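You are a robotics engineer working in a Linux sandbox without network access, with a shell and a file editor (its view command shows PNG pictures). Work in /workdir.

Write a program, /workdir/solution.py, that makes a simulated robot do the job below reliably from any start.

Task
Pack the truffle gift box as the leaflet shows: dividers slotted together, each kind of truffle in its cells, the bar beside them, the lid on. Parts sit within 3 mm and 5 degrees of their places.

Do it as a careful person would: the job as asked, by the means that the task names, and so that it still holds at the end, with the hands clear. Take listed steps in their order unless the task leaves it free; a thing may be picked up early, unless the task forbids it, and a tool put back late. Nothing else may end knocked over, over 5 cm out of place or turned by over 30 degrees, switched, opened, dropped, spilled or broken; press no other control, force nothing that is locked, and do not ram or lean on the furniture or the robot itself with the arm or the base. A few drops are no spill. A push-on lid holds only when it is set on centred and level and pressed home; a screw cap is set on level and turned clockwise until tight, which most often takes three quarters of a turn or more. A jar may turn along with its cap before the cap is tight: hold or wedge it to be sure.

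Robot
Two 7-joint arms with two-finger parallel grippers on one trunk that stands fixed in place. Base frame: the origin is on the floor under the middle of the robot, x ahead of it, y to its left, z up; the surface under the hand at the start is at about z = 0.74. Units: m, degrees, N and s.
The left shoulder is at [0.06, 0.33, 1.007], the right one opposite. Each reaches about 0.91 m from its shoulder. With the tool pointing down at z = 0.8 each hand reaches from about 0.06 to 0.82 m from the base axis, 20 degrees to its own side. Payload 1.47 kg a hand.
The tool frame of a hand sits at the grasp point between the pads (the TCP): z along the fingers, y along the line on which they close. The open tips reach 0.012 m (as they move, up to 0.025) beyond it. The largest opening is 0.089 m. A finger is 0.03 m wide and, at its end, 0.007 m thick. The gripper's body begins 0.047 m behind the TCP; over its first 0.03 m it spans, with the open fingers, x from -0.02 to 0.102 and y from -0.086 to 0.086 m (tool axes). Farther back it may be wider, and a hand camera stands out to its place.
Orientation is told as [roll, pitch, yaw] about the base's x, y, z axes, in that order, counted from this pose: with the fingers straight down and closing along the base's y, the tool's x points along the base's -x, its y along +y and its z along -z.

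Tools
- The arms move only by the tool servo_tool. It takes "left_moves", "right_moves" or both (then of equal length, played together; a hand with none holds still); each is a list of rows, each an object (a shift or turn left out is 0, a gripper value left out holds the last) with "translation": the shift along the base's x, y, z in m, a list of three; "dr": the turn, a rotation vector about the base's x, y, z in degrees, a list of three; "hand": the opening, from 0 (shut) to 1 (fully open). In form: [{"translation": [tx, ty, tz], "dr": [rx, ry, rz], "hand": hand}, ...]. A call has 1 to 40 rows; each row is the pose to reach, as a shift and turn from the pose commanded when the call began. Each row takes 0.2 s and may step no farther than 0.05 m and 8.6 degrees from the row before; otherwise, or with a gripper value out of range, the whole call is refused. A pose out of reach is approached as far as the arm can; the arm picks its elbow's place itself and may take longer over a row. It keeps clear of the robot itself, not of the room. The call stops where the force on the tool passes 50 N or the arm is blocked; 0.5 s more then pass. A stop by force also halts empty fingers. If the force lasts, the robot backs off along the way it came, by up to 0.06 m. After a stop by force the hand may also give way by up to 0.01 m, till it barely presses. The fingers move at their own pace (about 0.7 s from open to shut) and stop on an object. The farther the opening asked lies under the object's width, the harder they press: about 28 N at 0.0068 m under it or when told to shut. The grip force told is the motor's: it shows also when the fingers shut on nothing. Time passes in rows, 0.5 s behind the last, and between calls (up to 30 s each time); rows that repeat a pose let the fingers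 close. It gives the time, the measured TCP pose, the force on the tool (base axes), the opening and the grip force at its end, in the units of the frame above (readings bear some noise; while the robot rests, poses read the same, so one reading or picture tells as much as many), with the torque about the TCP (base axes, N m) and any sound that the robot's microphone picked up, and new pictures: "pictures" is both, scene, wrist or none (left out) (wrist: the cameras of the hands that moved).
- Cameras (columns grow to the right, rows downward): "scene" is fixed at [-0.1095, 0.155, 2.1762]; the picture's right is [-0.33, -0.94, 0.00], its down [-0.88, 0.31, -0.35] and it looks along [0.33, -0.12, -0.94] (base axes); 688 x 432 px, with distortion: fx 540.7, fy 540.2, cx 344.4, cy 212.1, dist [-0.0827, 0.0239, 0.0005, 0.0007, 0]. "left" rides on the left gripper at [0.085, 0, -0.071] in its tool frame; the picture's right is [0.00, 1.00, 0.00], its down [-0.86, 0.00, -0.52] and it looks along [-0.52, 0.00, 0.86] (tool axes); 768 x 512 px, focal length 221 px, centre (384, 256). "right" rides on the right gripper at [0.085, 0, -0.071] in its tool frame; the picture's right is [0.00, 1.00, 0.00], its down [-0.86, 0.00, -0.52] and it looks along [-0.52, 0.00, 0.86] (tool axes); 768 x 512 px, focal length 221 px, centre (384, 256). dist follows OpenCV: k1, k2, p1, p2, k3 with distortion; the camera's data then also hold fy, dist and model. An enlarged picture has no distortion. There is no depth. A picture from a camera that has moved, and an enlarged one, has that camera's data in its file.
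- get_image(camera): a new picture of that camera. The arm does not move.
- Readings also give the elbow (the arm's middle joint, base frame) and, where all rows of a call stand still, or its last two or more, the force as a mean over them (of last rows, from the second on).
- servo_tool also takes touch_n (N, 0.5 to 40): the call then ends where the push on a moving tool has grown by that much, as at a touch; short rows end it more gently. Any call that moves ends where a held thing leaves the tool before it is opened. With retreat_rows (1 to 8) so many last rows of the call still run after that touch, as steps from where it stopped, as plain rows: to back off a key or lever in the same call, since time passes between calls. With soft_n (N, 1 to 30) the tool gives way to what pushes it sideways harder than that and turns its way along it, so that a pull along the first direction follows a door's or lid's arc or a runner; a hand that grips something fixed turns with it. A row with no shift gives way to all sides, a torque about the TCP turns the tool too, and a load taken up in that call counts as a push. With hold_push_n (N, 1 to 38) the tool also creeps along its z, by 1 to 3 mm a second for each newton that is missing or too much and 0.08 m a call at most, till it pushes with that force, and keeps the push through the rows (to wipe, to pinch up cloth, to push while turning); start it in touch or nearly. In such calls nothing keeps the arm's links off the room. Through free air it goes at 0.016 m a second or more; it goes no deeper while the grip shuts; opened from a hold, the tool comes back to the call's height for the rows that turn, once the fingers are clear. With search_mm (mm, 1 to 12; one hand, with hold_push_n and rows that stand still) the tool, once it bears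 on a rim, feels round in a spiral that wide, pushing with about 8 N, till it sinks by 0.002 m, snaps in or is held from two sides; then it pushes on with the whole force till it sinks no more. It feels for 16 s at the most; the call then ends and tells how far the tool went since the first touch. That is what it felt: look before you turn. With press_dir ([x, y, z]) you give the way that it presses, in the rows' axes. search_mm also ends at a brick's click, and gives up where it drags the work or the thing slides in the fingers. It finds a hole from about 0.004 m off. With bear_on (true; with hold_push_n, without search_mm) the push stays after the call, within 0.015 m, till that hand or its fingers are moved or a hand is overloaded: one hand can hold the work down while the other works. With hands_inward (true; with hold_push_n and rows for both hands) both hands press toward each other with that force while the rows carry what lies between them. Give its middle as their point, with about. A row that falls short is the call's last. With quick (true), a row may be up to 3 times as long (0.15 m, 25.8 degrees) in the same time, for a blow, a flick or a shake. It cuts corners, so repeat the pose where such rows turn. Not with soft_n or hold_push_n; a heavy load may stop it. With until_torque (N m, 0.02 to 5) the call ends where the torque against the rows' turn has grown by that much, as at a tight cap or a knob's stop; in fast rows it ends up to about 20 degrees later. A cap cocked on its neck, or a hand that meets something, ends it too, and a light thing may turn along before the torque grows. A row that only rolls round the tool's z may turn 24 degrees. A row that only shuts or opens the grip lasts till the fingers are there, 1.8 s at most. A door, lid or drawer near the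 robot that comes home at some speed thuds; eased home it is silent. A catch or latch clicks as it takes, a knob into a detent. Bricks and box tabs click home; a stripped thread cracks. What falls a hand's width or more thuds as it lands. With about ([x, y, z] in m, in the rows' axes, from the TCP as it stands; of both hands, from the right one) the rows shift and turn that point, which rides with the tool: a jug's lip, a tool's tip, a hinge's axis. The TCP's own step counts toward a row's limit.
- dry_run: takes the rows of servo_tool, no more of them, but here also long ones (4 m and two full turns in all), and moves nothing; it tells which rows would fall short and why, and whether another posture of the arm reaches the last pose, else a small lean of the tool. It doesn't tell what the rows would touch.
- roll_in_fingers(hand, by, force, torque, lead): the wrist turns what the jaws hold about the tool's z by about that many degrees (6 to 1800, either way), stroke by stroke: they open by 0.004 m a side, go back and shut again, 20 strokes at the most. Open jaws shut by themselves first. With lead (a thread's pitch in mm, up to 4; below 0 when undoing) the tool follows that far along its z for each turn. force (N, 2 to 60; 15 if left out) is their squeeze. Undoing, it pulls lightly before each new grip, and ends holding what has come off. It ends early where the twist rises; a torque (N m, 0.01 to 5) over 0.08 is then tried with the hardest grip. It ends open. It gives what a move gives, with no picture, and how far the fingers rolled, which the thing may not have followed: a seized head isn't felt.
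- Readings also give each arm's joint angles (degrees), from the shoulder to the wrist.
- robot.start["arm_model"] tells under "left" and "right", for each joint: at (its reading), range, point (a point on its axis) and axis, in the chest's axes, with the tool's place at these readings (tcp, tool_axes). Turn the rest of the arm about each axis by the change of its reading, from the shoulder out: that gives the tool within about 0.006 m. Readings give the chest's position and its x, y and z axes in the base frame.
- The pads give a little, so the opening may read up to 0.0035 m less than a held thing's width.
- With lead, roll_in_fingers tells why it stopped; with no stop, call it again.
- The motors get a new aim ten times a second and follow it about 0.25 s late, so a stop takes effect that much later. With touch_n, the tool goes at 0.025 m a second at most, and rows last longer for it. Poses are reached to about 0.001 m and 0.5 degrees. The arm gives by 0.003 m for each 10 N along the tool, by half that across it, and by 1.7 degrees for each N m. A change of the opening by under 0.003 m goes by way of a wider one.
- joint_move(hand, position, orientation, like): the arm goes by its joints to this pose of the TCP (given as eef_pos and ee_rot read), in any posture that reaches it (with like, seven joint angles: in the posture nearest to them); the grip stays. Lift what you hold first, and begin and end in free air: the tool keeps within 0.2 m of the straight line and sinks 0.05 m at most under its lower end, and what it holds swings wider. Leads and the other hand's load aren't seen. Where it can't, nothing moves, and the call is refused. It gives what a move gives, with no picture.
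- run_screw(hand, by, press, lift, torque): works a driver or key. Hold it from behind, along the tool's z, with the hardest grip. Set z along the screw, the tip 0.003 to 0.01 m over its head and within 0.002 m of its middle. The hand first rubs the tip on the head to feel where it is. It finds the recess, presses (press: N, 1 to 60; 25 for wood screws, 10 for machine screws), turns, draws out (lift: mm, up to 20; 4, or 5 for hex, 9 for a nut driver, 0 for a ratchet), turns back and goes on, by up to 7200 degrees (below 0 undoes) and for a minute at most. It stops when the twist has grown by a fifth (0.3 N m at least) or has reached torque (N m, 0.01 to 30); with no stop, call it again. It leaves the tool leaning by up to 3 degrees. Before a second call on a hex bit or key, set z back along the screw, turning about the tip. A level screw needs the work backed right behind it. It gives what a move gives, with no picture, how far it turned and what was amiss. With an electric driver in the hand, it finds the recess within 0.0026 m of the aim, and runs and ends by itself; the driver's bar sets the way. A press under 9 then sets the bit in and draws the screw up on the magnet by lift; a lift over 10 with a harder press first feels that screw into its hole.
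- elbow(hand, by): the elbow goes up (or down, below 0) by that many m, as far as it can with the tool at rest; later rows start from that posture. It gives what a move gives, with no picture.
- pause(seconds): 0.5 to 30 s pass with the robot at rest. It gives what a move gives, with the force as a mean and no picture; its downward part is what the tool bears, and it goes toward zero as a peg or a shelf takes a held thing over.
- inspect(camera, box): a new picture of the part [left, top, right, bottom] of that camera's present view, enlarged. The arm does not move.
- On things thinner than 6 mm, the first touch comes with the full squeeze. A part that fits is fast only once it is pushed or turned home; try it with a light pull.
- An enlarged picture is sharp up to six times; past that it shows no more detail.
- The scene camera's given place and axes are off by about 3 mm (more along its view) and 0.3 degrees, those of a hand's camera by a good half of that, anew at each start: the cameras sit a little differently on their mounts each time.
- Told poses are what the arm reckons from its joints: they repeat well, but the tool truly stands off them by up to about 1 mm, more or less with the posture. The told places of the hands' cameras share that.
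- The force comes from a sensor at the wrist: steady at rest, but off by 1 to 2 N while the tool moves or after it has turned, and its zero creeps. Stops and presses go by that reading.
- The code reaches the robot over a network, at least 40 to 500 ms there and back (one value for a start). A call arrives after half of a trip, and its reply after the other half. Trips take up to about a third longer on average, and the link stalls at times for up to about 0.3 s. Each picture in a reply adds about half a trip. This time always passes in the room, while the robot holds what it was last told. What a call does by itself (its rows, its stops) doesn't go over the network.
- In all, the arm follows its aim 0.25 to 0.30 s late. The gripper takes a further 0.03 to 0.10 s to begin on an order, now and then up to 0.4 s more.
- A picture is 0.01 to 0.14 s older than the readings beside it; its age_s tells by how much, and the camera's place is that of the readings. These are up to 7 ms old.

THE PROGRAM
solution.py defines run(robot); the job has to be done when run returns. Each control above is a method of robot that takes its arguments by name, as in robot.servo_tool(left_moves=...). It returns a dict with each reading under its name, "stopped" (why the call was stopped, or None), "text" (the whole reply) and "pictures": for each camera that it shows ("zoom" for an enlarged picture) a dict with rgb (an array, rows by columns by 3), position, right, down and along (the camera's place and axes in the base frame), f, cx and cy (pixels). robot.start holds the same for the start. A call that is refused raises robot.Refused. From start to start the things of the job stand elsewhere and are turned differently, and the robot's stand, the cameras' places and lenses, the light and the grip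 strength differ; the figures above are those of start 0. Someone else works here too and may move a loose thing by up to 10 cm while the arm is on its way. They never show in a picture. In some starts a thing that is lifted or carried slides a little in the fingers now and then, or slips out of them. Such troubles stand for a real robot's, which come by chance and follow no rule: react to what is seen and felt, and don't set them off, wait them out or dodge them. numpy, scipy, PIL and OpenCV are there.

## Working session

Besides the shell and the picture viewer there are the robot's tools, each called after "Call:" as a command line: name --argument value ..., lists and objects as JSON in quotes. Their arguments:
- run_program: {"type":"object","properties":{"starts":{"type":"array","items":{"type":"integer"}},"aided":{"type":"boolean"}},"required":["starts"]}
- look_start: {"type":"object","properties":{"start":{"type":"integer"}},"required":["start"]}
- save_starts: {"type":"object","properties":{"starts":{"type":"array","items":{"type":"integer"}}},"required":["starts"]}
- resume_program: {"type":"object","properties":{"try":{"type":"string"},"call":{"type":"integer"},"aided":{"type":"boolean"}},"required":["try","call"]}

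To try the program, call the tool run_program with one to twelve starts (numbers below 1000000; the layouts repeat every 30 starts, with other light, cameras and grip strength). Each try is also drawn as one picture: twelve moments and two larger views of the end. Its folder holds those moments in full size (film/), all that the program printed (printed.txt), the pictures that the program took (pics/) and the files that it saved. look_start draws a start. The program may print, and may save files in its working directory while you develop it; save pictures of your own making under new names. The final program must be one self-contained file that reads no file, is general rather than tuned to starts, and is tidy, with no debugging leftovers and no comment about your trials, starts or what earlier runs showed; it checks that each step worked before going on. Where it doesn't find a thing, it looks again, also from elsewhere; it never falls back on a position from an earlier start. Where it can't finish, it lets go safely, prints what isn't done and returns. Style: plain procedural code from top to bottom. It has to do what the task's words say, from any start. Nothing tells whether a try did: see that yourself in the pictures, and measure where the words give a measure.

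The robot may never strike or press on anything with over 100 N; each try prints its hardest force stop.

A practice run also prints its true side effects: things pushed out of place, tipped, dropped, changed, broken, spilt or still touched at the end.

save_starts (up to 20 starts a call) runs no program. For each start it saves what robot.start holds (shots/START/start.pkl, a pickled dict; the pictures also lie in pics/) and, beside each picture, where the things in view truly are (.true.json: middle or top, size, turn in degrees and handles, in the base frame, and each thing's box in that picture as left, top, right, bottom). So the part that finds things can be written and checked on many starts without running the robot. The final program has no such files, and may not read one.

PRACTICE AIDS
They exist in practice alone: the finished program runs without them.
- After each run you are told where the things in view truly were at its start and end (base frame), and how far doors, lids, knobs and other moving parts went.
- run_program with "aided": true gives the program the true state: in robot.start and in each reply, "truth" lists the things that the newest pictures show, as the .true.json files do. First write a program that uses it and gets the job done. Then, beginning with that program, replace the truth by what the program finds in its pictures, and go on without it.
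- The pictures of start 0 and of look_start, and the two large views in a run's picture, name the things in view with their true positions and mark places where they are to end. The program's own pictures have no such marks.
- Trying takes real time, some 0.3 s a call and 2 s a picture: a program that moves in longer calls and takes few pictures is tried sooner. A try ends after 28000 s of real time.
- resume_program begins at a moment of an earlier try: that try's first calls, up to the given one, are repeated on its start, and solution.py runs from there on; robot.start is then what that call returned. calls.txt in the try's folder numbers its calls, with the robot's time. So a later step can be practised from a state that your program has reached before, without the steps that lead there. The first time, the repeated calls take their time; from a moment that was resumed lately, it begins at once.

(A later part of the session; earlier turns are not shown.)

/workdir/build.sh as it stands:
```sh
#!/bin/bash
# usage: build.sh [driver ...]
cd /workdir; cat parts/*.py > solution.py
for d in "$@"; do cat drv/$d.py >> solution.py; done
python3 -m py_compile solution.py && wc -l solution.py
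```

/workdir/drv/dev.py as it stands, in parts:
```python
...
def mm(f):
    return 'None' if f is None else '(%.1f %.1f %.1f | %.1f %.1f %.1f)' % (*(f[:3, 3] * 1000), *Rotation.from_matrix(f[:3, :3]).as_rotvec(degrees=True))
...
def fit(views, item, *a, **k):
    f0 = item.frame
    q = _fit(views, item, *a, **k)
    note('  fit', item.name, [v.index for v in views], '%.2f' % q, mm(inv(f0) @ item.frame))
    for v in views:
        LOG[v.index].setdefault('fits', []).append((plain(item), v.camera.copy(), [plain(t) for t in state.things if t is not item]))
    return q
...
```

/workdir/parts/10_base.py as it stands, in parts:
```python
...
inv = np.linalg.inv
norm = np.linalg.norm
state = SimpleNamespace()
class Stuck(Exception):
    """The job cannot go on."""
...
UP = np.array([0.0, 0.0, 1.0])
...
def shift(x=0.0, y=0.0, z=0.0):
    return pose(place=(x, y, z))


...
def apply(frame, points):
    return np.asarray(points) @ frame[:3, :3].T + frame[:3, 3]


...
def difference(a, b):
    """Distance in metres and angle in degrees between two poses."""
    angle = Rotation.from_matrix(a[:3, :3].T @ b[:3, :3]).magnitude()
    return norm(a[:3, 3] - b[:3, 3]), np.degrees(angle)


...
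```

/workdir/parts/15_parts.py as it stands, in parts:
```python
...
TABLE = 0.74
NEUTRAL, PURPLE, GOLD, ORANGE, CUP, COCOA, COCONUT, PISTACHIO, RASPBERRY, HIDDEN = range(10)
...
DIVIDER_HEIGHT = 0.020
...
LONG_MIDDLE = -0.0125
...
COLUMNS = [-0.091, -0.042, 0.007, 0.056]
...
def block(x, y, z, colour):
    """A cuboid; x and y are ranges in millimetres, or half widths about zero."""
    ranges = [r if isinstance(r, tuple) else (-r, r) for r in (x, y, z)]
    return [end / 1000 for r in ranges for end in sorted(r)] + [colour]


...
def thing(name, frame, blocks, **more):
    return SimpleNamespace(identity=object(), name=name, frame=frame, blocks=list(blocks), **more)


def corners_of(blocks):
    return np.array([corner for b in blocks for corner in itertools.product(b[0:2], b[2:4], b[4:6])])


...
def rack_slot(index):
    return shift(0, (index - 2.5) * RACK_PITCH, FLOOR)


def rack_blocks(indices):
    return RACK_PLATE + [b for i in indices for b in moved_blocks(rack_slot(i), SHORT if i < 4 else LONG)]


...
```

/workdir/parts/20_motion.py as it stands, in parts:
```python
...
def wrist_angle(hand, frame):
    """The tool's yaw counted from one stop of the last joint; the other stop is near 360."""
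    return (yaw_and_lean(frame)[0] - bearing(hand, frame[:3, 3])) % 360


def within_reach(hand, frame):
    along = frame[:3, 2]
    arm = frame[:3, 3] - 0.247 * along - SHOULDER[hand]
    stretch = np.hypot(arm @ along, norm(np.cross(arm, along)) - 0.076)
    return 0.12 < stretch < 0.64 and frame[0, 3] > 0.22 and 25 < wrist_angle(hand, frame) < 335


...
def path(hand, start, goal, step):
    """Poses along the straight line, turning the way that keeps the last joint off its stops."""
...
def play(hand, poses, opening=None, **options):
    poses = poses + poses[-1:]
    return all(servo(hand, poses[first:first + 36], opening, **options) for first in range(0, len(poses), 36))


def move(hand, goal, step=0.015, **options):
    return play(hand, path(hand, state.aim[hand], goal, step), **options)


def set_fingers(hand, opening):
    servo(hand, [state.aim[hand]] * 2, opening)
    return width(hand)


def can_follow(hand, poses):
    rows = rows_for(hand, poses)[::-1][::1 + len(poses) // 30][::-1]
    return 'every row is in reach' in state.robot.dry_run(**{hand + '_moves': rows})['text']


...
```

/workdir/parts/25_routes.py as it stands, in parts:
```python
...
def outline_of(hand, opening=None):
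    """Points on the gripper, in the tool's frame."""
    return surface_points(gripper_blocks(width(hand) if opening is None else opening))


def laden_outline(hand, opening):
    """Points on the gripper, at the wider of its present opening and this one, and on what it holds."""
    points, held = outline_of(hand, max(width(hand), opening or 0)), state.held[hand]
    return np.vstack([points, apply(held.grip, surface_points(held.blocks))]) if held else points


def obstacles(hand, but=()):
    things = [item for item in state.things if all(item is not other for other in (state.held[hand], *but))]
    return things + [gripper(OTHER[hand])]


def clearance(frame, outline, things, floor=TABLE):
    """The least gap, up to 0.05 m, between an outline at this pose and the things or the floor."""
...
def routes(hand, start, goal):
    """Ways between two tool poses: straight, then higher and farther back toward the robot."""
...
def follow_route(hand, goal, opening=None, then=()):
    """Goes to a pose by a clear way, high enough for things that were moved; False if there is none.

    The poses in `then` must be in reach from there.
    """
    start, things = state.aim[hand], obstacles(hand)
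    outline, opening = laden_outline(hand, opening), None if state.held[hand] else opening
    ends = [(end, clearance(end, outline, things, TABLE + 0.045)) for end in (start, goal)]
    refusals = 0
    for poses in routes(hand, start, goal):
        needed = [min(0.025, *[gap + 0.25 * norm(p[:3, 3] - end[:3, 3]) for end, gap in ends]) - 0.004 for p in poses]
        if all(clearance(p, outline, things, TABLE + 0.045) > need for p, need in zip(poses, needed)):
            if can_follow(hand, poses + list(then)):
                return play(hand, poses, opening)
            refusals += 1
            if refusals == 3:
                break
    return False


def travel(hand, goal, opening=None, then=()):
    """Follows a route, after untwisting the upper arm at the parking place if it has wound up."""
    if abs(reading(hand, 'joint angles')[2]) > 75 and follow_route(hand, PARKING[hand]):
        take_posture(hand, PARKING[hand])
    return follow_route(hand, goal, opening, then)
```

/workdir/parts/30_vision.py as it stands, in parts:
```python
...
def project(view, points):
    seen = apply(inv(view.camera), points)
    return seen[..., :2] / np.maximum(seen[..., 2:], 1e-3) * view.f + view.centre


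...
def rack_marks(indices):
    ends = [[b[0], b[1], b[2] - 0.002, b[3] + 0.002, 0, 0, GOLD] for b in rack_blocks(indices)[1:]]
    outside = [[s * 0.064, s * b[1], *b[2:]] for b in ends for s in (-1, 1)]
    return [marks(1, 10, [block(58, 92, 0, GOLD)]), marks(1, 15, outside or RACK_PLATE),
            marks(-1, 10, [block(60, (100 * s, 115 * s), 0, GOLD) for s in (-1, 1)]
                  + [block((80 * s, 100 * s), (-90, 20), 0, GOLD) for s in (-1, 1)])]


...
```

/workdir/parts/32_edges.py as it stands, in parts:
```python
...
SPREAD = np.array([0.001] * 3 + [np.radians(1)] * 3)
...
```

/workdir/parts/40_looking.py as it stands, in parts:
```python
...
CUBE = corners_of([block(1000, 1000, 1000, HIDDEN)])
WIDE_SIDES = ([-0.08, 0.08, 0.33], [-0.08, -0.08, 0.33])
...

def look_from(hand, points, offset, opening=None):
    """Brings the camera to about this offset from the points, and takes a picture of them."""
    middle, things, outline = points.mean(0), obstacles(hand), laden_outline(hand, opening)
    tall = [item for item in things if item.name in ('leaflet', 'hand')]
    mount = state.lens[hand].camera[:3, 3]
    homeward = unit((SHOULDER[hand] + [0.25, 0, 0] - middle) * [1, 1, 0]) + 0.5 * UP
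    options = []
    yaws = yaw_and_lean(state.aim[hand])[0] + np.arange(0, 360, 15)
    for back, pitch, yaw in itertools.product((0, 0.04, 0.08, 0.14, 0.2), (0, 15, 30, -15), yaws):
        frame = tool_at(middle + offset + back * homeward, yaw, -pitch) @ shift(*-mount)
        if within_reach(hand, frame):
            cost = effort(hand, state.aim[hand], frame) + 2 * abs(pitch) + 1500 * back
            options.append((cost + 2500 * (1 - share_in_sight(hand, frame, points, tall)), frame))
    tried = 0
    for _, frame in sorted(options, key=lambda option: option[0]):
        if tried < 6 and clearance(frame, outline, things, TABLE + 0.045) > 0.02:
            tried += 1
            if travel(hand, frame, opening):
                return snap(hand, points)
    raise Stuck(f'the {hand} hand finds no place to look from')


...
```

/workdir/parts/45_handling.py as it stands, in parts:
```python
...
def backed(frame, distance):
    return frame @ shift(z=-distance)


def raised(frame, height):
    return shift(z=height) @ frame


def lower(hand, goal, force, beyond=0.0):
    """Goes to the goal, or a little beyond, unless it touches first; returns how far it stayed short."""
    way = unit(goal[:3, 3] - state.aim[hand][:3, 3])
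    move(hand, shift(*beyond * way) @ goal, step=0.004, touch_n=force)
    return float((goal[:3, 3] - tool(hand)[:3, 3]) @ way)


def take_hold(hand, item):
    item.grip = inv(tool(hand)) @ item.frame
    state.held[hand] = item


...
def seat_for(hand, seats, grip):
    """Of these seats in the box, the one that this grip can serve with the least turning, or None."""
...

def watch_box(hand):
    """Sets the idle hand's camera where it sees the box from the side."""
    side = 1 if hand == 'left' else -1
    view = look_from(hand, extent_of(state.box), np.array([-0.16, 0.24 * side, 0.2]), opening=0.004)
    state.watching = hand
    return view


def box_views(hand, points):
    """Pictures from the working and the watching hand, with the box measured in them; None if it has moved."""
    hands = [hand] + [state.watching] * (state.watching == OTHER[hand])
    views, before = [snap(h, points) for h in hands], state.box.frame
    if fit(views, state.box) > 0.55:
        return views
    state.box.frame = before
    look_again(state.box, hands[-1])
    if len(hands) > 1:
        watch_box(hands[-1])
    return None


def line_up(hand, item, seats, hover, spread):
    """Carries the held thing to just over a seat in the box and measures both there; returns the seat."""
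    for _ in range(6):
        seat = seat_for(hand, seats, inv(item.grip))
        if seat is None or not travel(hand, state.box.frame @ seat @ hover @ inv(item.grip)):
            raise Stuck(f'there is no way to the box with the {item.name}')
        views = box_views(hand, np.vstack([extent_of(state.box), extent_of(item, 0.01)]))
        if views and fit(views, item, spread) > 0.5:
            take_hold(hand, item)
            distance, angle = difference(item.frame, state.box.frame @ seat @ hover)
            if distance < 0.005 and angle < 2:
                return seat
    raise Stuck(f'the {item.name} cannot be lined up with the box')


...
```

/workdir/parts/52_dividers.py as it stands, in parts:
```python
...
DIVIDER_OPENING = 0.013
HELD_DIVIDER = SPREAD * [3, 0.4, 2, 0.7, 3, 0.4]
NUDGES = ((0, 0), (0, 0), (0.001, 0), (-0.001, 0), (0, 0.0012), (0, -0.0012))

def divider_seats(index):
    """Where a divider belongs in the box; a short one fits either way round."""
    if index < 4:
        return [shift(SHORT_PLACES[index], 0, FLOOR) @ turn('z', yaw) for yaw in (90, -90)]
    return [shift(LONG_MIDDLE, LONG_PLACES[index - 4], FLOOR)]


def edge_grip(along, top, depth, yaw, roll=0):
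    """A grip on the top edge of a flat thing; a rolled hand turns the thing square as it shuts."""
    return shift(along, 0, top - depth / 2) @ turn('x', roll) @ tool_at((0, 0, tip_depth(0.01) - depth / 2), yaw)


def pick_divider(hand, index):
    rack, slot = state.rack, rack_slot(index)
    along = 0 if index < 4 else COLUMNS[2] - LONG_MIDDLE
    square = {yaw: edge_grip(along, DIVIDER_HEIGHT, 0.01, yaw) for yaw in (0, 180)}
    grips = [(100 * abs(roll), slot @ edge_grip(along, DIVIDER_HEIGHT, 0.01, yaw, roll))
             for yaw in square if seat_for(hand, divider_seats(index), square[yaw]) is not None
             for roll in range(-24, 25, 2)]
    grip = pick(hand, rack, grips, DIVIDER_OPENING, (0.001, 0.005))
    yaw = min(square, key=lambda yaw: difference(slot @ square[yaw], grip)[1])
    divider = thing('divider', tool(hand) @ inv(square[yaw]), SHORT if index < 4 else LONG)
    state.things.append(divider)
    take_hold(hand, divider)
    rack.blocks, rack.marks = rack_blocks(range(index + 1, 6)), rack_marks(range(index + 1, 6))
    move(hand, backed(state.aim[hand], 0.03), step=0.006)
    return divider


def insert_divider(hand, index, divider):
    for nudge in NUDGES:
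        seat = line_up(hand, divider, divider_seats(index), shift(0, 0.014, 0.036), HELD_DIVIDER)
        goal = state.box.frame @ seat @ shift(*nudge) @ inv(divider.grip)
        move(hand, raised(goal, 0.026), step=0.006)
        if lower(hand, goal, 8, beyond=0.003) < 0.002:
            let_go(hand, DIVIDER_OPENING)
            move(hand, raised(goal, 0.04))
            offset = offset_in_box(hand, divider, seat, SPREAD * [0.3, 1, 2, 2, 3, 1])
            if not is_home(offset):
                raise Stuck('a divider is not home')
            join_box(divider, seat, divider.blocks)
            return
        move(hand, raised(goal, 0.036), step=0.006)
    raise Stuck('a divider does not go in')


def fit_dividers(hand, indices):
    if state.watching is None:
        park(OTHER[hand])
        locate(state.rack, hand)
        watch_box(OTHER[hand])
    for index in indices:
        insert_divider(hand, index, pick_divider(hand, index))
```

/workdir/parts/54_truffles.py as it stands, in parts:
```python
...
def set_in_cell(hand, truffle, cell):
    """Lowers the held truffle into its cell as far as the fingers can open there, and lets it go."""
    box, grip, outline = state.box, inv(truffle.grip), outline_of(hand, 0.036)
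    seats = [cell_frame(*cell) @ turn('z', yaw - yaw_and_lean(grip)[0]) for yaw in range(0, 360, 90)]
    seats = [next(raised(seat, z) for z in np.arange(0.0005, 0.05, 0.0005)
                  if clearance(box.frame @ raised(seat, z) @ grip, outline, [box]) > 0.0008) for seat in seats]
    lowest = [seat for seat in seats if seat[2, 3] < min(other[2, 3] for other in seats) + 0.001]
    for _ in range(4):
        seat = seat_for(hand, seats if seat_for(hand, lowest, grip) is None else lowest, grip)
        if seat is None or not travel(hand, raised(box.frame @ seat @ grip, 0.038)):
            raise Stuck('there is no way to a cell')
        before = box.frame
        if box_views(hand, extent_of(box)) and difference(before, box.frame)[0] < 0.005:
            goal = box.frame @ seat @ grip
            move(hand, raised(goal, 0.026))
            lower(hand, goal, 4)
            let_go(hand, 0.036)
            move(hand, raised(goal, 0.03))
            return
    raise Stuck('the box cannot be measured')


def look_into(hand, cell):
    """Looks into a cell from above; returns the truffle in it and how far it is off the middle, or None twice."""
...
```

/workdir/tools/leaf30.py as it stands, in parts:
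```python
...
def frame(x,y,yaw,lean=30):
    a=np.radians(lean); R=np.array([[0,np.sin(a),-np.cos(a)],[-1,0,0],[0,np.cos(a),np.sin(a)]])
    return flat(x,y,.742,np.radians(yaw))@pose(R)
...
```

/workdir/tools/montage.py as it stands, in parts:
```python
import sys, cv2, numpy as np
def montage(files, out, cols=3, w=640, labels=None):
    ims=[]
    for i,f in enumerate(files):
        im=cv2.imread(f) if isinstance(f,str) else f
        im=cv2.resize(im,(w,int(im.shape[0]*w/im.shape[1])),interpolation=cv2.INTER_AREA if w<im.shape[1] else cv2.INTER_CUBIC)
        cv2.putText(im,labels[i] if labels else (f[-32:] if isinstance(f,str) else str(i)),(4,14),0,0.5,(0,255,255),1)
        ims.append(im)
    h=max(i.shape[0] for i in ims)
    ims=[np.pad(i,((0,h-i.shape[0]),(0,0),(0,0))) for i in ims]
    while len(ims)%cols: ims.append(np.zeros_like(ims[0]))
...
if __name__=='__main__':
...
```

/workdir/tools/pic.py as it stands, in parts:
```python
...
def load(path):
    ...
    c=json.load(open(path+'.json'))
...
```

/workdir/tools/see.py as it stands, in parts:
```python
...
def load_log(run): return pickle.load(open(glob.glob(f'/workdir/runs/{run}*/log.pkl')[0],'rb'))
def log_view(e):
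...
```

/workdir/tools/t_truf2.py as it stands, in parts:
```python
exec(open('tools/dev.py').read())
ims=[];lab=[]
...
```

View /workdir/view/a.png

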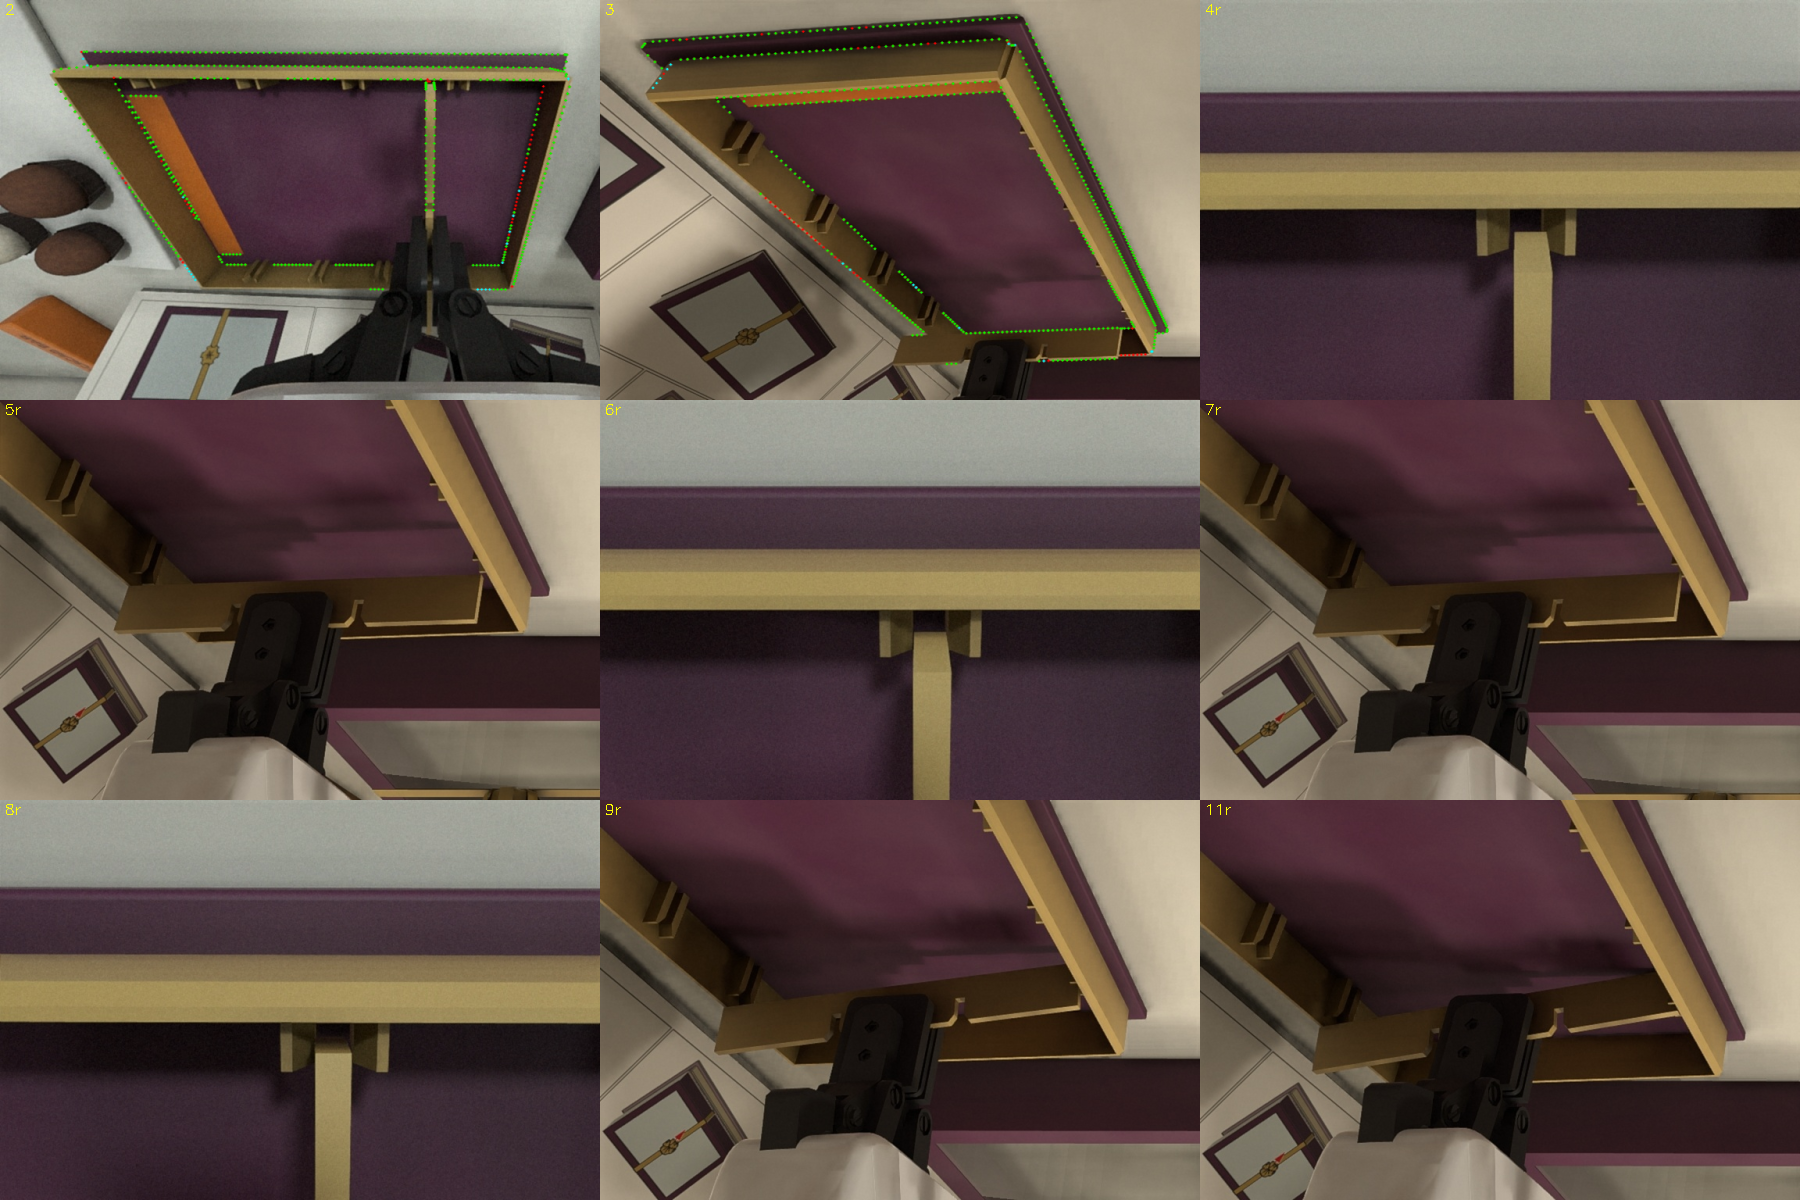

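```bash
cd /workdir && cat > tools/t_gap.py <<'E'
exec(open('tools/see.py').read().split("if __name__")[0])
L=load_log('020')
def lines(v,item,im,col,k,off):
    for b in item.blocks:
        if b[6]==HIDDEN: continue
        c=corners_of([b])
        for i in range(8):
            for j in range(i):
                if (c[i]!=c[j]).sum()==1:
                    p=(project(v,apply(item.frame,c[[i,j]]))+0.5-off)*k-0.5
                    cv2.line(im,*[tuple(np.round(q*16).astype(int)) for q in p],col,1,cv2.LINE_AA,4)
ims=[]
for i,k in ((2,8),(4,3),(6,3)):
    v=log_view(L[i])
    if i==2:
        fits=L[i]['fits']; box=SimpleNamespace(**fits[0][0]); d=SimpleNamespace(**fits[1][0])
    else:
        box=[t for t in state.things if t.name=='box'][0]; d=[t for t in state.things if t.name=='divider'][0]
    c=project(v,apply(d.frame,[0.071*np.sign(d.grip[0,0]),0,0])); off=np.round(c-np.array([450,450])/k).astype(int)
    im=cv2.warpAffine(v.rgb[:,:,::-1].astype(np.uint8),np.array([[k,0,-k*off[0]+(k-1)/2],[0,k,-k*off[1]+(k-1)/2]],float),(900,800),flags=cv2.INTER_CUBIC)
    lines(v,box,im,(0,255,0),k,off); lines(v,d,im,(0,0,255),k,off); ims.append(im)
    print(i,v.f,mm(inv(box.frame)@d.frame) if 0 else (inv(box.frame)@d.frame)[:3,3], (inv(box.frame)@v.camera)[:3,3])
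montage(ims,'view/a.png',3,660,['2','4','6'])
E
python3 tools/t_gap.py
```

```text
2 317.3 [-0.053  -0.0023  0.0423] [-0.0512 -0.0878  0.1464]
4 1283.8 [-0.0664  0.0001  0.0283] [-0.0653 -0.0855  0.1324]
6 1283.8 [-0.0661  0.0007  0.0268] [-0.065  -0.0864  0.1296]
```

View /workdir/view/a.png

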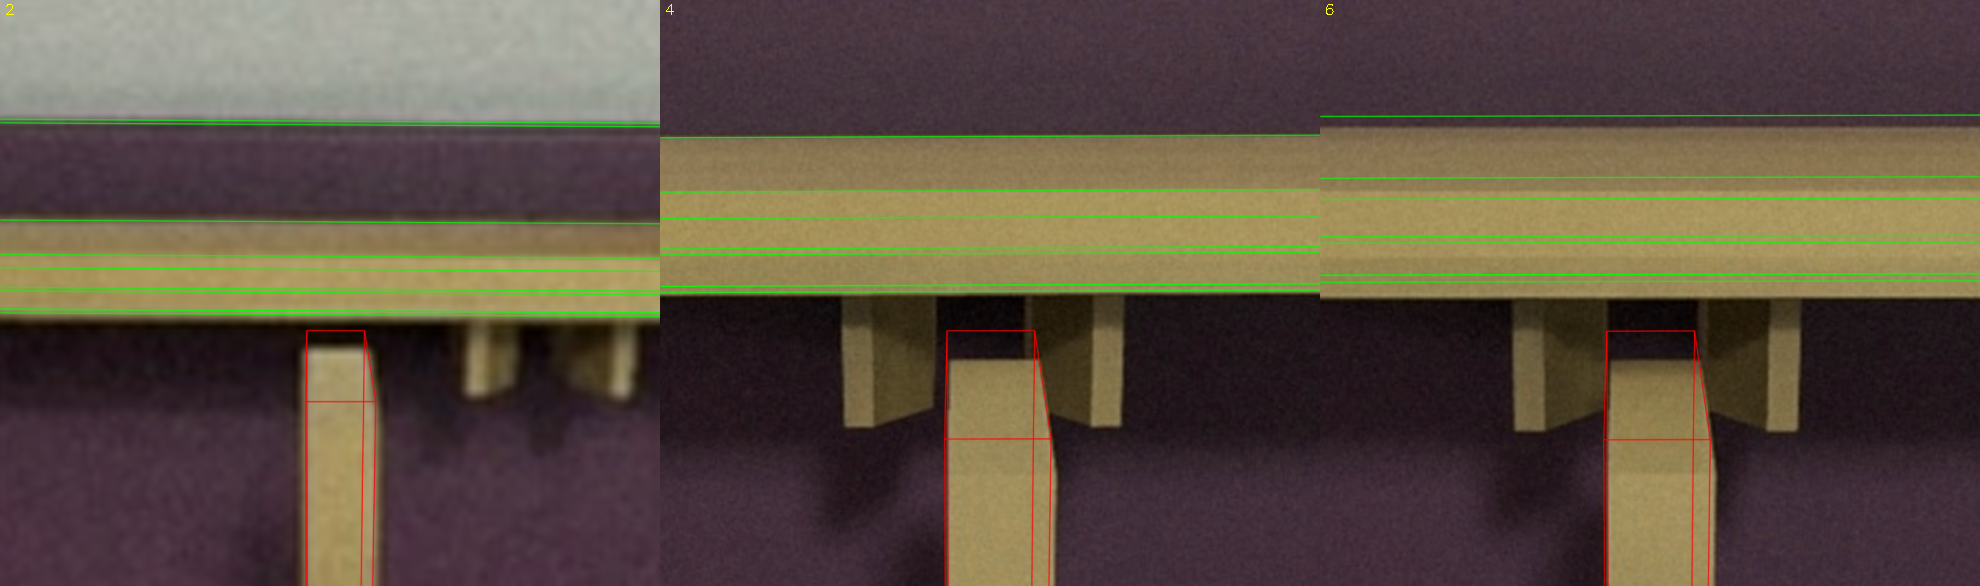

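```bash
cd /workdir && cat >> tools/dev.py <<'E'
def load_state(run,call):
    vars(state).update(pickle.load(open(glob.glob(f'/workdir/runs/{run}*/state_{call}.pkl')[0],'rb')))
def mm(f):
    return 'None' if f is None else '(%.1f %.1f %.1f | %.1f %.1f %.1f)' % (*(f[:3, 3] * 1000), *Rotation.from_matrix(f[:3, :3]).as_rotvec(degrees=True))
E
python3 - <<'E'
exec(open('tools/dev.py').read())
load_state('019_start1',138)
for t in state.things[:6]: print(t.name,mm(t.frame))
hand='left'; index=4; slot=rack_slot(4); along=COLUMNS[2]-LONG_MIDDLE
for yaw in (0,180):
    sq=edge_grip(along,0.02,0.01,yaw); goal=state.box.frame@divider_seats(4)[0]@sq
    print(yaw,seat_for(hand,divider_seats(4),sq) is not None, within_reach(hand,goal), [ (t.name,round(clearance(goal,outline_of(hand),[t],0),4)) for t in state.things[:2]])
    for roll in (-12,-6,0,6,12):
        g=state.rack.frame@slot@edge_grip(along,0.02,0.01,yaw,roll)
        print('  ',roll,within_reach(hand,g),[(t.name,round(clearance(g,outline_of(hand,0.013),[t],0),4)) for t in state.things[:2]])
E
```

```text
leaflet (651.0 76.0 740.0 | 0.0 30.0 0.0)
wall (651.0 76.0 740.0 | 0.0 0.0 0.0)
box (511.8 86.6 740.4 | -0.1 -0.1 -103.9)
rack (701.4 420.1 740.6 | 0.1 -0.2 -97.7)
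lid (486.0 391.0 740.0 | 0.0 0.0 92.0)
bar (768.0 -230.0 740.0 | 0.0 0.0 136.0)
0 True True [('leaflet', 0.05), ('wall', 0.05)]
   -12 False [('leaflet', np.float64(0.0445)), ('wall', np.float64(0.0029))]
   -6 False [('leaflet', np.float64(0.0464)), ('wall', np.float64(0.0328))]
   0 True [('leaflet', np.float64(0.0483)), ('wall', 0.05)]
   6 True [('leaflet', np.float64(0.0497)), ('wall', 0.05)]
   12 True [('leaflet', 0.05), ('wall', 0.05)]
180 True True [('leaflet', 0.05), ('wall', 0.05)]
   -12 False [('leaflet', np.float64(-0.0063)), ('wall', np.float64(0.0029))]
   -6 False [('leaflet', np.float64(-0.0047)), ('wall', np.float64(0.0328))]
   0 True [('leaflet', np.float64(-0.0031)), ('wall', 0.05)]
   6 True [('leaflet', np.float64(-0.0019)), ('wall', 0.05)]
   12 True [('leaflet', np.float64(-0.0008)), ('wall', 0.05)]
```

```bash
cd /workdir && python3 - <<'E'
exec(open('tools/dev.py').read())
load_state('019_start1',138)
hand='left'; index=4; slot=rack_slot(4); along=COLUMNS[2]-LONG_MIDDLE
print(mm(state.aim[hand]), wrist_angle(hand,state.aim[hand]))
for roll in (0,6):
  g=backed(state.rack.frame@slot@edge_grip(along,0.02,0.01,0,roll),0.035)
  print(mm(g), within_reach(hand,g), wrist_angle(hand,g))
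  things=obstacles(hand); outline=laden_outline(hand,0.013)
  print([(t.name,round(clearance(g,outline,[t],0),4)) for t in things if t.name!='truffle'])
  for poses in routes(hand,state.aim[hand],g):
    gaps=[clearance(p,outline,things,TABLE+0.045) for p in poses]
    print(len(poses),np.round(np.array(gaps)*1000).astype(int).tolist())
E
```

```text
(491.1 7.9 820.9 | -178.3 22.1 -2.4) 202.6273099180431
(747.6 394.2 815.5 | 135.5 118.3 0.1) True 256.92041847644754
[('leaflet', np.float64(0.0483)), ('wall', 0.05), ('box', 0.05), ('rack', np.float64(0.0254)), ('lid', 0.05), ('bar', 0.05), ('hand', 0.05)]
14 [10, 10, 10, 9, 9, 8, 8, 3, 4, -9, -11, 6, 6, 6]
16 [11, 11, 11, 11, 11, 11, 11, 11, 4, 6, -8, -11, 10, 11, 11, 6]
17 [4, 41, 41, 41, 41, 41, 41, 30, 19, 21, 5, -6, 10, 23, 41, 23, 6]
19 [4, 4, 41, 50, 50, 50, 50, 50, 50, 39, 41, 25, 9, 16, 35, 50, 49, 31, 6]
16 [11, 11, 11, 11, 11, 11, 11, 11, 11, 11, 11, 11, 11, 11, 8, 6]
16 [4, 41, 41, 41, 41, 41, 41, 41, 41, 41, 33, 29, 41, 41, 23, 6]
18 [4, 4, 34, 50, 50, 50, 50, 50, 50, 50, 50, 50, 46, 50, 50, 50, 31, 6]
23 [4, 5, 9, 11, 17, 45, 50, 50, 50, 50, 50, 50, 50, 50, 50, 50, 50, 50, 50, 50, 50, 37, 6]
29 [4, 5, 10, 10, 19, 27, 34, 44, 50, 50, 50, 50, 50, 50, 50, 50, 50, 50, 50, 50, 50, 50, 50, 50, 50, 50, 50, 38, 6]
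18 [11, 11, 11, 11, 11, 11, 11, 11, 11, 11, 11, 11, 11, 11, 10, 8, 7, 6]
18 [4, 41, 41, 41, 41, 41, 41, 41, 41, 41, 41, 41, 41, 41, 32, 23, 14, 6]
20 [4, 4, 30, 50, 50, 50, 50, 50, 50, 50, 50, 50, 50, 50, 50, 50, 50, 36, 21, 6]
24 [4, 5, 9, 11, 17, 42, 50, 50, 50, 50, 50, 50, 50, 50, 50, 50, 50, 50, 50, 50, 50, 50, 32, 6]
30 [4, 5, 10, 10, 19, 27, 34, 44, 50, 50, 50, 50, 50, 50, 50, 50, 50, 50, 50, 50, 50, 50, 50, 50, 50, 50, 50, 50, 34, 6]
20 [11, 11, 11, 11, 11, 11, 11, 11, 11, 11, 11, 11, 11, 11, 10, 9, 8, 7, 7, 6]
20 [4, 26, 41, 41, 41, 41, 41, 41, 41, 41, 41, 41, 39, 40, 35, 29, 23, 17, 12, 6]
22 [4, 4, 26, 50, 50, 50, 50, 50, 50, 50, 50, 50, 50, 50, 50, 50, 50, 49, 38, 27, 16, 6]
26 [4, 5, 9, 11, 17, 38, 50, 50, 50, 50, 50, 50, 50, 50, 50, 50, 50, 50, 50, 50, 50, 50, 50, 44, 25, 6]
31 [4, 5, 10, 10, 19, 27, 34, 44, 50, 50, 50, 50, 50, 50, 50, 50, 50, 50, 50, 50, 50, 50, 50, 50, 50, 50, 50, 50, 50, 31, 6]
24 [-11, -15, 4, 11, 11, 11, 11, 11, 11, 11, 11, 11, 11, 4, 5, -2, -2, 9, 9, 8, 7, 7, 6, 6]
24 [-11, -14, 7, 26, 41, 41, 41, 41, 41, 41, 41, 41, 40, 29, 29, 25, 21, 29, 25, 21, 17, 13, 10, 6]
25 [-5, -12, -19, 7, 31, 50, 50, 50, 50, 50, 50, 50, 50, 50, 50, 50, 50, 50, 50, 47, 39, 31, 22, 14, 6]
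28 [-3, -8, -5, -11, -9, 13, 38, 50, 50, 50, 50, 50, 50, 50, 50, 50, 50, 50, 50, 50, 50, 50, 50, 50, 50, 37, 21, 6]
33 [0, -4, -1, -3, 1, -1, 6, 14, 38, 50, 50, 50, 50, 50, 50, 50, 50, 50, 50, 50, 50, 50, 50, 50, 50, 50, 50, 50, 50, 50, 48, 27, 6]
(741.9 394.9 815.2 | 132.0 115.2 6.2) True 256.81418981899776
[('leaflet', 0.05), ('wall', 0.05), ('box', 0.05), ('rack', np.float64(0.0254)), ('lid', 0.05), ('bar', 0.05), ('hand', 0.05)]
14 [10, 10, 9, 8, 8, 7, 7, 6, 6, -6, -10, 5, 4, 4]
16 [11, 10, 10, 10, 10, 10, 10, 10, 10, 8, -4, -10, 10, 10, 10, 4]
17 [4, 40, 40, 40, 40, 40, 40, 37, 28, 23, 8, 0, 11, 32, 40, 22, 4]
19 [4, 4, 40, 50, 50, 50, 50, 50, 50, 48, 43, 28, 18, 24, 44, 50, 50, 29, 4]
24 [4, 5, 9, 11, 17, 50, 50, 50, 50, 50, 50, 50, 50, 50, 50, 50, 50, 50, 50, 50, 50, 50, 35, 4]
16 [11, 10, 10, 10, 10, 10, 10, 10, 10, 10, 10, 10, 10, 10, 7, 4]
16 [4, 40, 40, 40, 40, 40, 40, 40, 40, 40, 40, 37, 40, 40, 22, 4]
18 [4, 4, 33, 50, 50, 50, 50, 50, 50, 50, 50, 50, 50, 50, 50, 50, 29, 4]
23 [4, 5, 9, 11, 17, 44, 50, 50, 50, 50, 50, 50, 50, 50, 50, 50, 50, 50, 50, 50, 50, 35, 4]
29 [4, 5, 10, 10, 19, 27, 34, 44, 50, 50, 50, 50, 50, 50, 50, 50, 50, 50, 50, 50, 50, 50, 50, 50, 50, 50, 50, 36, 4]
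18 [11, 10, 10, 10, 10, 10, 10, 10, 10, 10, 10, 10, 10, 10, 8, 7, 6, 4]
18 [4, 31, 40, 40, 40, 40, 40, 40, 40, 40, 40, 40, 40, 40, 31, 22, 13, 4]
20 [4, 4, 29, 50, 50, 50, 50, 50, 50, 50, 50, 50, 50, 50, 50, 50, 49, 34, 19, 4]
24 [4, 5, 9, 11, 17, 41, 50, 50, 50, 50, 50, 50, 50, 50, 50, 50, 50, 50, 50, 50, 50, 50, 30, 4]
30 [4, 5, 10, 10, 19, 27, 34, 44, 50, 50, 50, 50, 50, 50, 50, 50, 50, 50, 50, 50, 50, 50, 50, 50, 50, 50, 50, 50, 32, 4]
20 [11, 10, 10, 10, 10, 10, 10, 10, 10, 10, 10, 10, 10, 10, 9, 8, 7, 6, 5, 4]
20 [4, 25, 40, 40, 40, 40, 40, 40, 40, 40, 40, 40, 37, 37, 34, 28, 22, 16, 10, 4]
22 [4, 4, 25, 49, 50, 50, 50, 50, 50, 50, 50, 50, 50, 50, 50, 50, 50, 47, 37, 26, 15, 4]
26 [4, 5, 9, 11, 17, 37, 50, 50, 50, 50, 50, 50, 50, 50, 50, 50, 50, 50, 50, 50, 50, 50, 50, 43, 24, 4]
31 [4, 5, 10, 10, 19, 27, 34, 44, 50, 50, 50, 50, 50, 50, 50, 50, 50, 50, 50, 50, 50, 50, 50, 50, 50, 50, 50, 50, 50, 30, 4]
24 [-11, -17, -1, 10, 10, 10, 10, 10, 10, 10, 10, 10, 10, 7, 8, -2, -4, 8, 7, 7, 6, 5, 5, 4]
24 [-12, -17, 2, 21, 40, 40, 40, 40, 40, 40, 40, 40, 40, 32, 32, 24, 20, 28, 24, 20, 16, 12, 8, 4]
25 [-6, -12, -21, 5, 28, 50, 50, 50, 50, 50, 50, 50, 50, 50, 50, 50, 50, 50, 49, 46, 38, 29, 21, 12, 4]
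28 [-3, -9, -7, -15, -12, 9, 35, 50, 50, 50, 50, 50, 50, 50, 50, 50, 50, 50, 50, 50, 50, 50, 50, 50, 50, 35, 20, 4]
33 [-1, -5, -2, -4, -2, -4, 2, 11, 35, 50, 50, 50, 50, 50, 50, 50, 50, 50, 50, 50, 50, 50, 50, 50, 50, 50, 50, 50, 50, 50, 47, 25, 4]
```

```bash
cd /workdir && python3 - <<'E'
s=open('parts/25_routes.py').read()
a=s.index("    refusals = 0\n"); b=s.index("def travel")
s=s[:a]+'''    refusals = 0
    for margin, poses in itertools.product((0.025, 0.008), routes(hand, start, goal)):
        needed = [min(margin, *[gap + 0.25 * norm(p[:3, 3] - end[:3, 3]) for end, gap in ends]) - 0.004 for p in poses]
        if all(clearance(p, outline, things, TABLE + 0.045) > need for p, need in zip(poses, needed)):
            if can_follow(hand, poses + list(then)):
                return play(hand, poses, opening)
            refusals += 1
            if refusals == 3:
                break
    return False


'''+s[b:]
open('parts/25_routes.py','w').write(s)

s=open('parts/40_looking.py').read()
s=s.replace("def look_from(hand, points, offset, opening=None):","def look_from(hand, points, offset, opening=None, avoid=()):")
s=s.replace("if tried < 6 and clearance(frame, outline, things, TABLE + 0.045) > 0.02:","if tried < 6 and clearance(frame, outline, things + list(avoid), TABLE + 0.045) > 0.02:")
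open('parts/40_looking.py','w').write(s)

s=open('parts/45_handling.py').read()
a=s.index("def watch_box"); b=s.index("def box_views")
s=s[:a]+'''def watch_box(hand):
    """Sets the idle hand's camera where it sees the box from the side, out of the working hand's way."""
    offset = np.array([-0.16, 0.24 if hand == 'left' else -0.24, 0.19])
    points = apply(state.box.frame, corners_of([block(123, 81, (0, 60), HIDDEN)]))
    look_from(hand, points, offset, 0.004, [thing('room', state.box.frame, [block(185, 140, (0, 400), HIDDEN)])])
    state.watching = hand


'''+s[b:]
s=s.replace('''        if views and fit(views, item, spread) > 0.5:
            take_hold(hand, item)
''','''        if views and fit(views, item, spread) > 0.5:
            fit(views[:1], item, spread * [1, 1, 0, 0, 0, 1], reach=0.004)
            take_hold(hand, item)
''')
s=s.replace("if seat is None or not travel(hand, state.box.frame @ seat @ hover @ inv(item.grip)):","if seat is None or not travel(hand, state.box.frame @ seat @ hover @ inv(item.grip)):")
open('parts/45_handling.py','w').write(s)

s=open('parts/52_dividers.py').read()
s=s.replace("NUDGES = ((0, 0), (0, 0), (0.001, 0), (-0.001, 0), (0, 0.0012), (0, -0.0012))","NUDGES = ((0, 0), (0, 0), (0.0008, 0), (-0.0008, 0), (0, 0.0012), (0, -0.0012), (0.0016, 0), (-0.0016, 0))")
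s=s.replace('''    along = 0 if index < 4 else COLUMNS[2] - LONG_MIDDLE
    square = {yaw: edge_grip(along, DIVIDER_HEIGHT, 0.01, yaw) for yaw in (0, 180)}
    grips = [(100 * abs(roll), slot @ edge_grip(along, DIVIDER_HEIGHT, 0.01, yaw, roll))
             for yaw in square if seat_for(hand, divider_seats(index), square[yaw]) is not None
''','''    square = {yaw: divider_grip(index, yaw) for yaw in (0, 180)}
    grips = [(100 * abs(roll), slot @ divider_grip(index, yaw, roll))
             for yaw in square if seat_for(hand, divider_seats(index), square[yaw]) is not None
''')
s=s.replace('''def pick_divider(''','''def divider_grip(index, yaw, roll=0):
    """A grip between two crossings, with the camera over the nearer end."""
    along = 0 if index < 4 else COLUMNS[1 if yaw == 0 else 2] - LONG_MIDDLE
    return edge_grip(along, DIVIDER_HEIGHT, 0.01, yaw, roll)


def pick_divider(''')
s=s.replace('''    for nudge in NUDGES:
        seat = line_up(hand, divider, divider_seats(index), shift(0, 0.014, 0.036), HELD_DIVIDER)
''','''    hover = shift(-0.016 * np.sign(divider.grip[0, 0]), 0.014, 0.036)
    for nudge in NUDGES:
        seat = line_up(hand, divider, divider_seats(index), hover, HELD_DIVIDER)
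''')
s=s.replace('''        move(hand, raised(goal, 0.026), step=0.006)
        if lower(hand, goal, 8, beyond=0.003) < 0.002:
''','''        play(hand, path(hand, state.aim[hand], raised(goal, 0.03), 0.006) + [raised(goal, 0.026)] * 2)
        if lower(hand, goal, 3) < 0.0203 and lower(hand, raised(goal, -0.004), 8) < 0.006:
''')
s=s.replace('''        insert_divider(hand, index, pick_divider(hand, index))
''','''        for _ in range(4):
            try:
                insert_divider(hand, index, pick_divider(hand, index))
                break
            except Dropped as dropped:
                divider = dropped.args[0]
                set_fingers(hand, DIVIDER_OPENING)
                move(hand, raised(state.aim[hand], 0.03))
                views = [look_from(hand, divider.frame[:3, 3] + CUBE * [0.12, 0.12, 0] - 0.04 * UP, side) for side in WIDE_SIDES]
                divider.frame = state.rack.frame @ rack_slot(index)
                score = fit(views, divider, SPREAD * [3, 1, 1, 2, 2, 1], reach=0.004)
                state.things.remove(divider)
                if score < 0.5 or difference(divider.frame, state.rack.frame @ rack_slot(index))[0] > 0.003:
                    raise Stuck('a divider fell')
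                state.rack.blocks, state.rack.marks = rack_blocks(range(index, 6)), rack_marks(range(index, 6))
''')
open('parts/52_dividers.py','w').write(s)
E
sed -n '/^def line_up/,/^def offset/p' parts/45_handling.py; ./build.sh dev
```

```text
def line_up(hand, item, seats, hover, spread):
    """Carries the held thing to just over a seat in the box and measures both there; returns the seat."""
    for _ in range(6):
        seat = seat_for(hand, seats, inv(item.grip))
        if seat is None or not travel(hand, state.box.frame @ seat @ hover @ inv(item.grip)):
            raise Stuck(f'there is no way to the box with the {item.name}')
        views = box_views(hand, np.vstack([extent_of(state.box), extent_of(item, 0.01)]))
        if views and fit(views, item, spread) > 0.5:
            fit(views[:1], item, spread * [1, 1, 0, 0, 0, 1], reach=0.004)
            take_hold(hand, item)
            distance, angle = difference(item.frame, state.box.frame @ seat @ hover)
            if distance < 0.005 and angle < 2:
                return seat
    raise Stuck(f'the {item.name} cannot be lined up with the box')


def offset_in_box(hand, item, seat, spread):
1545 solution.py
```

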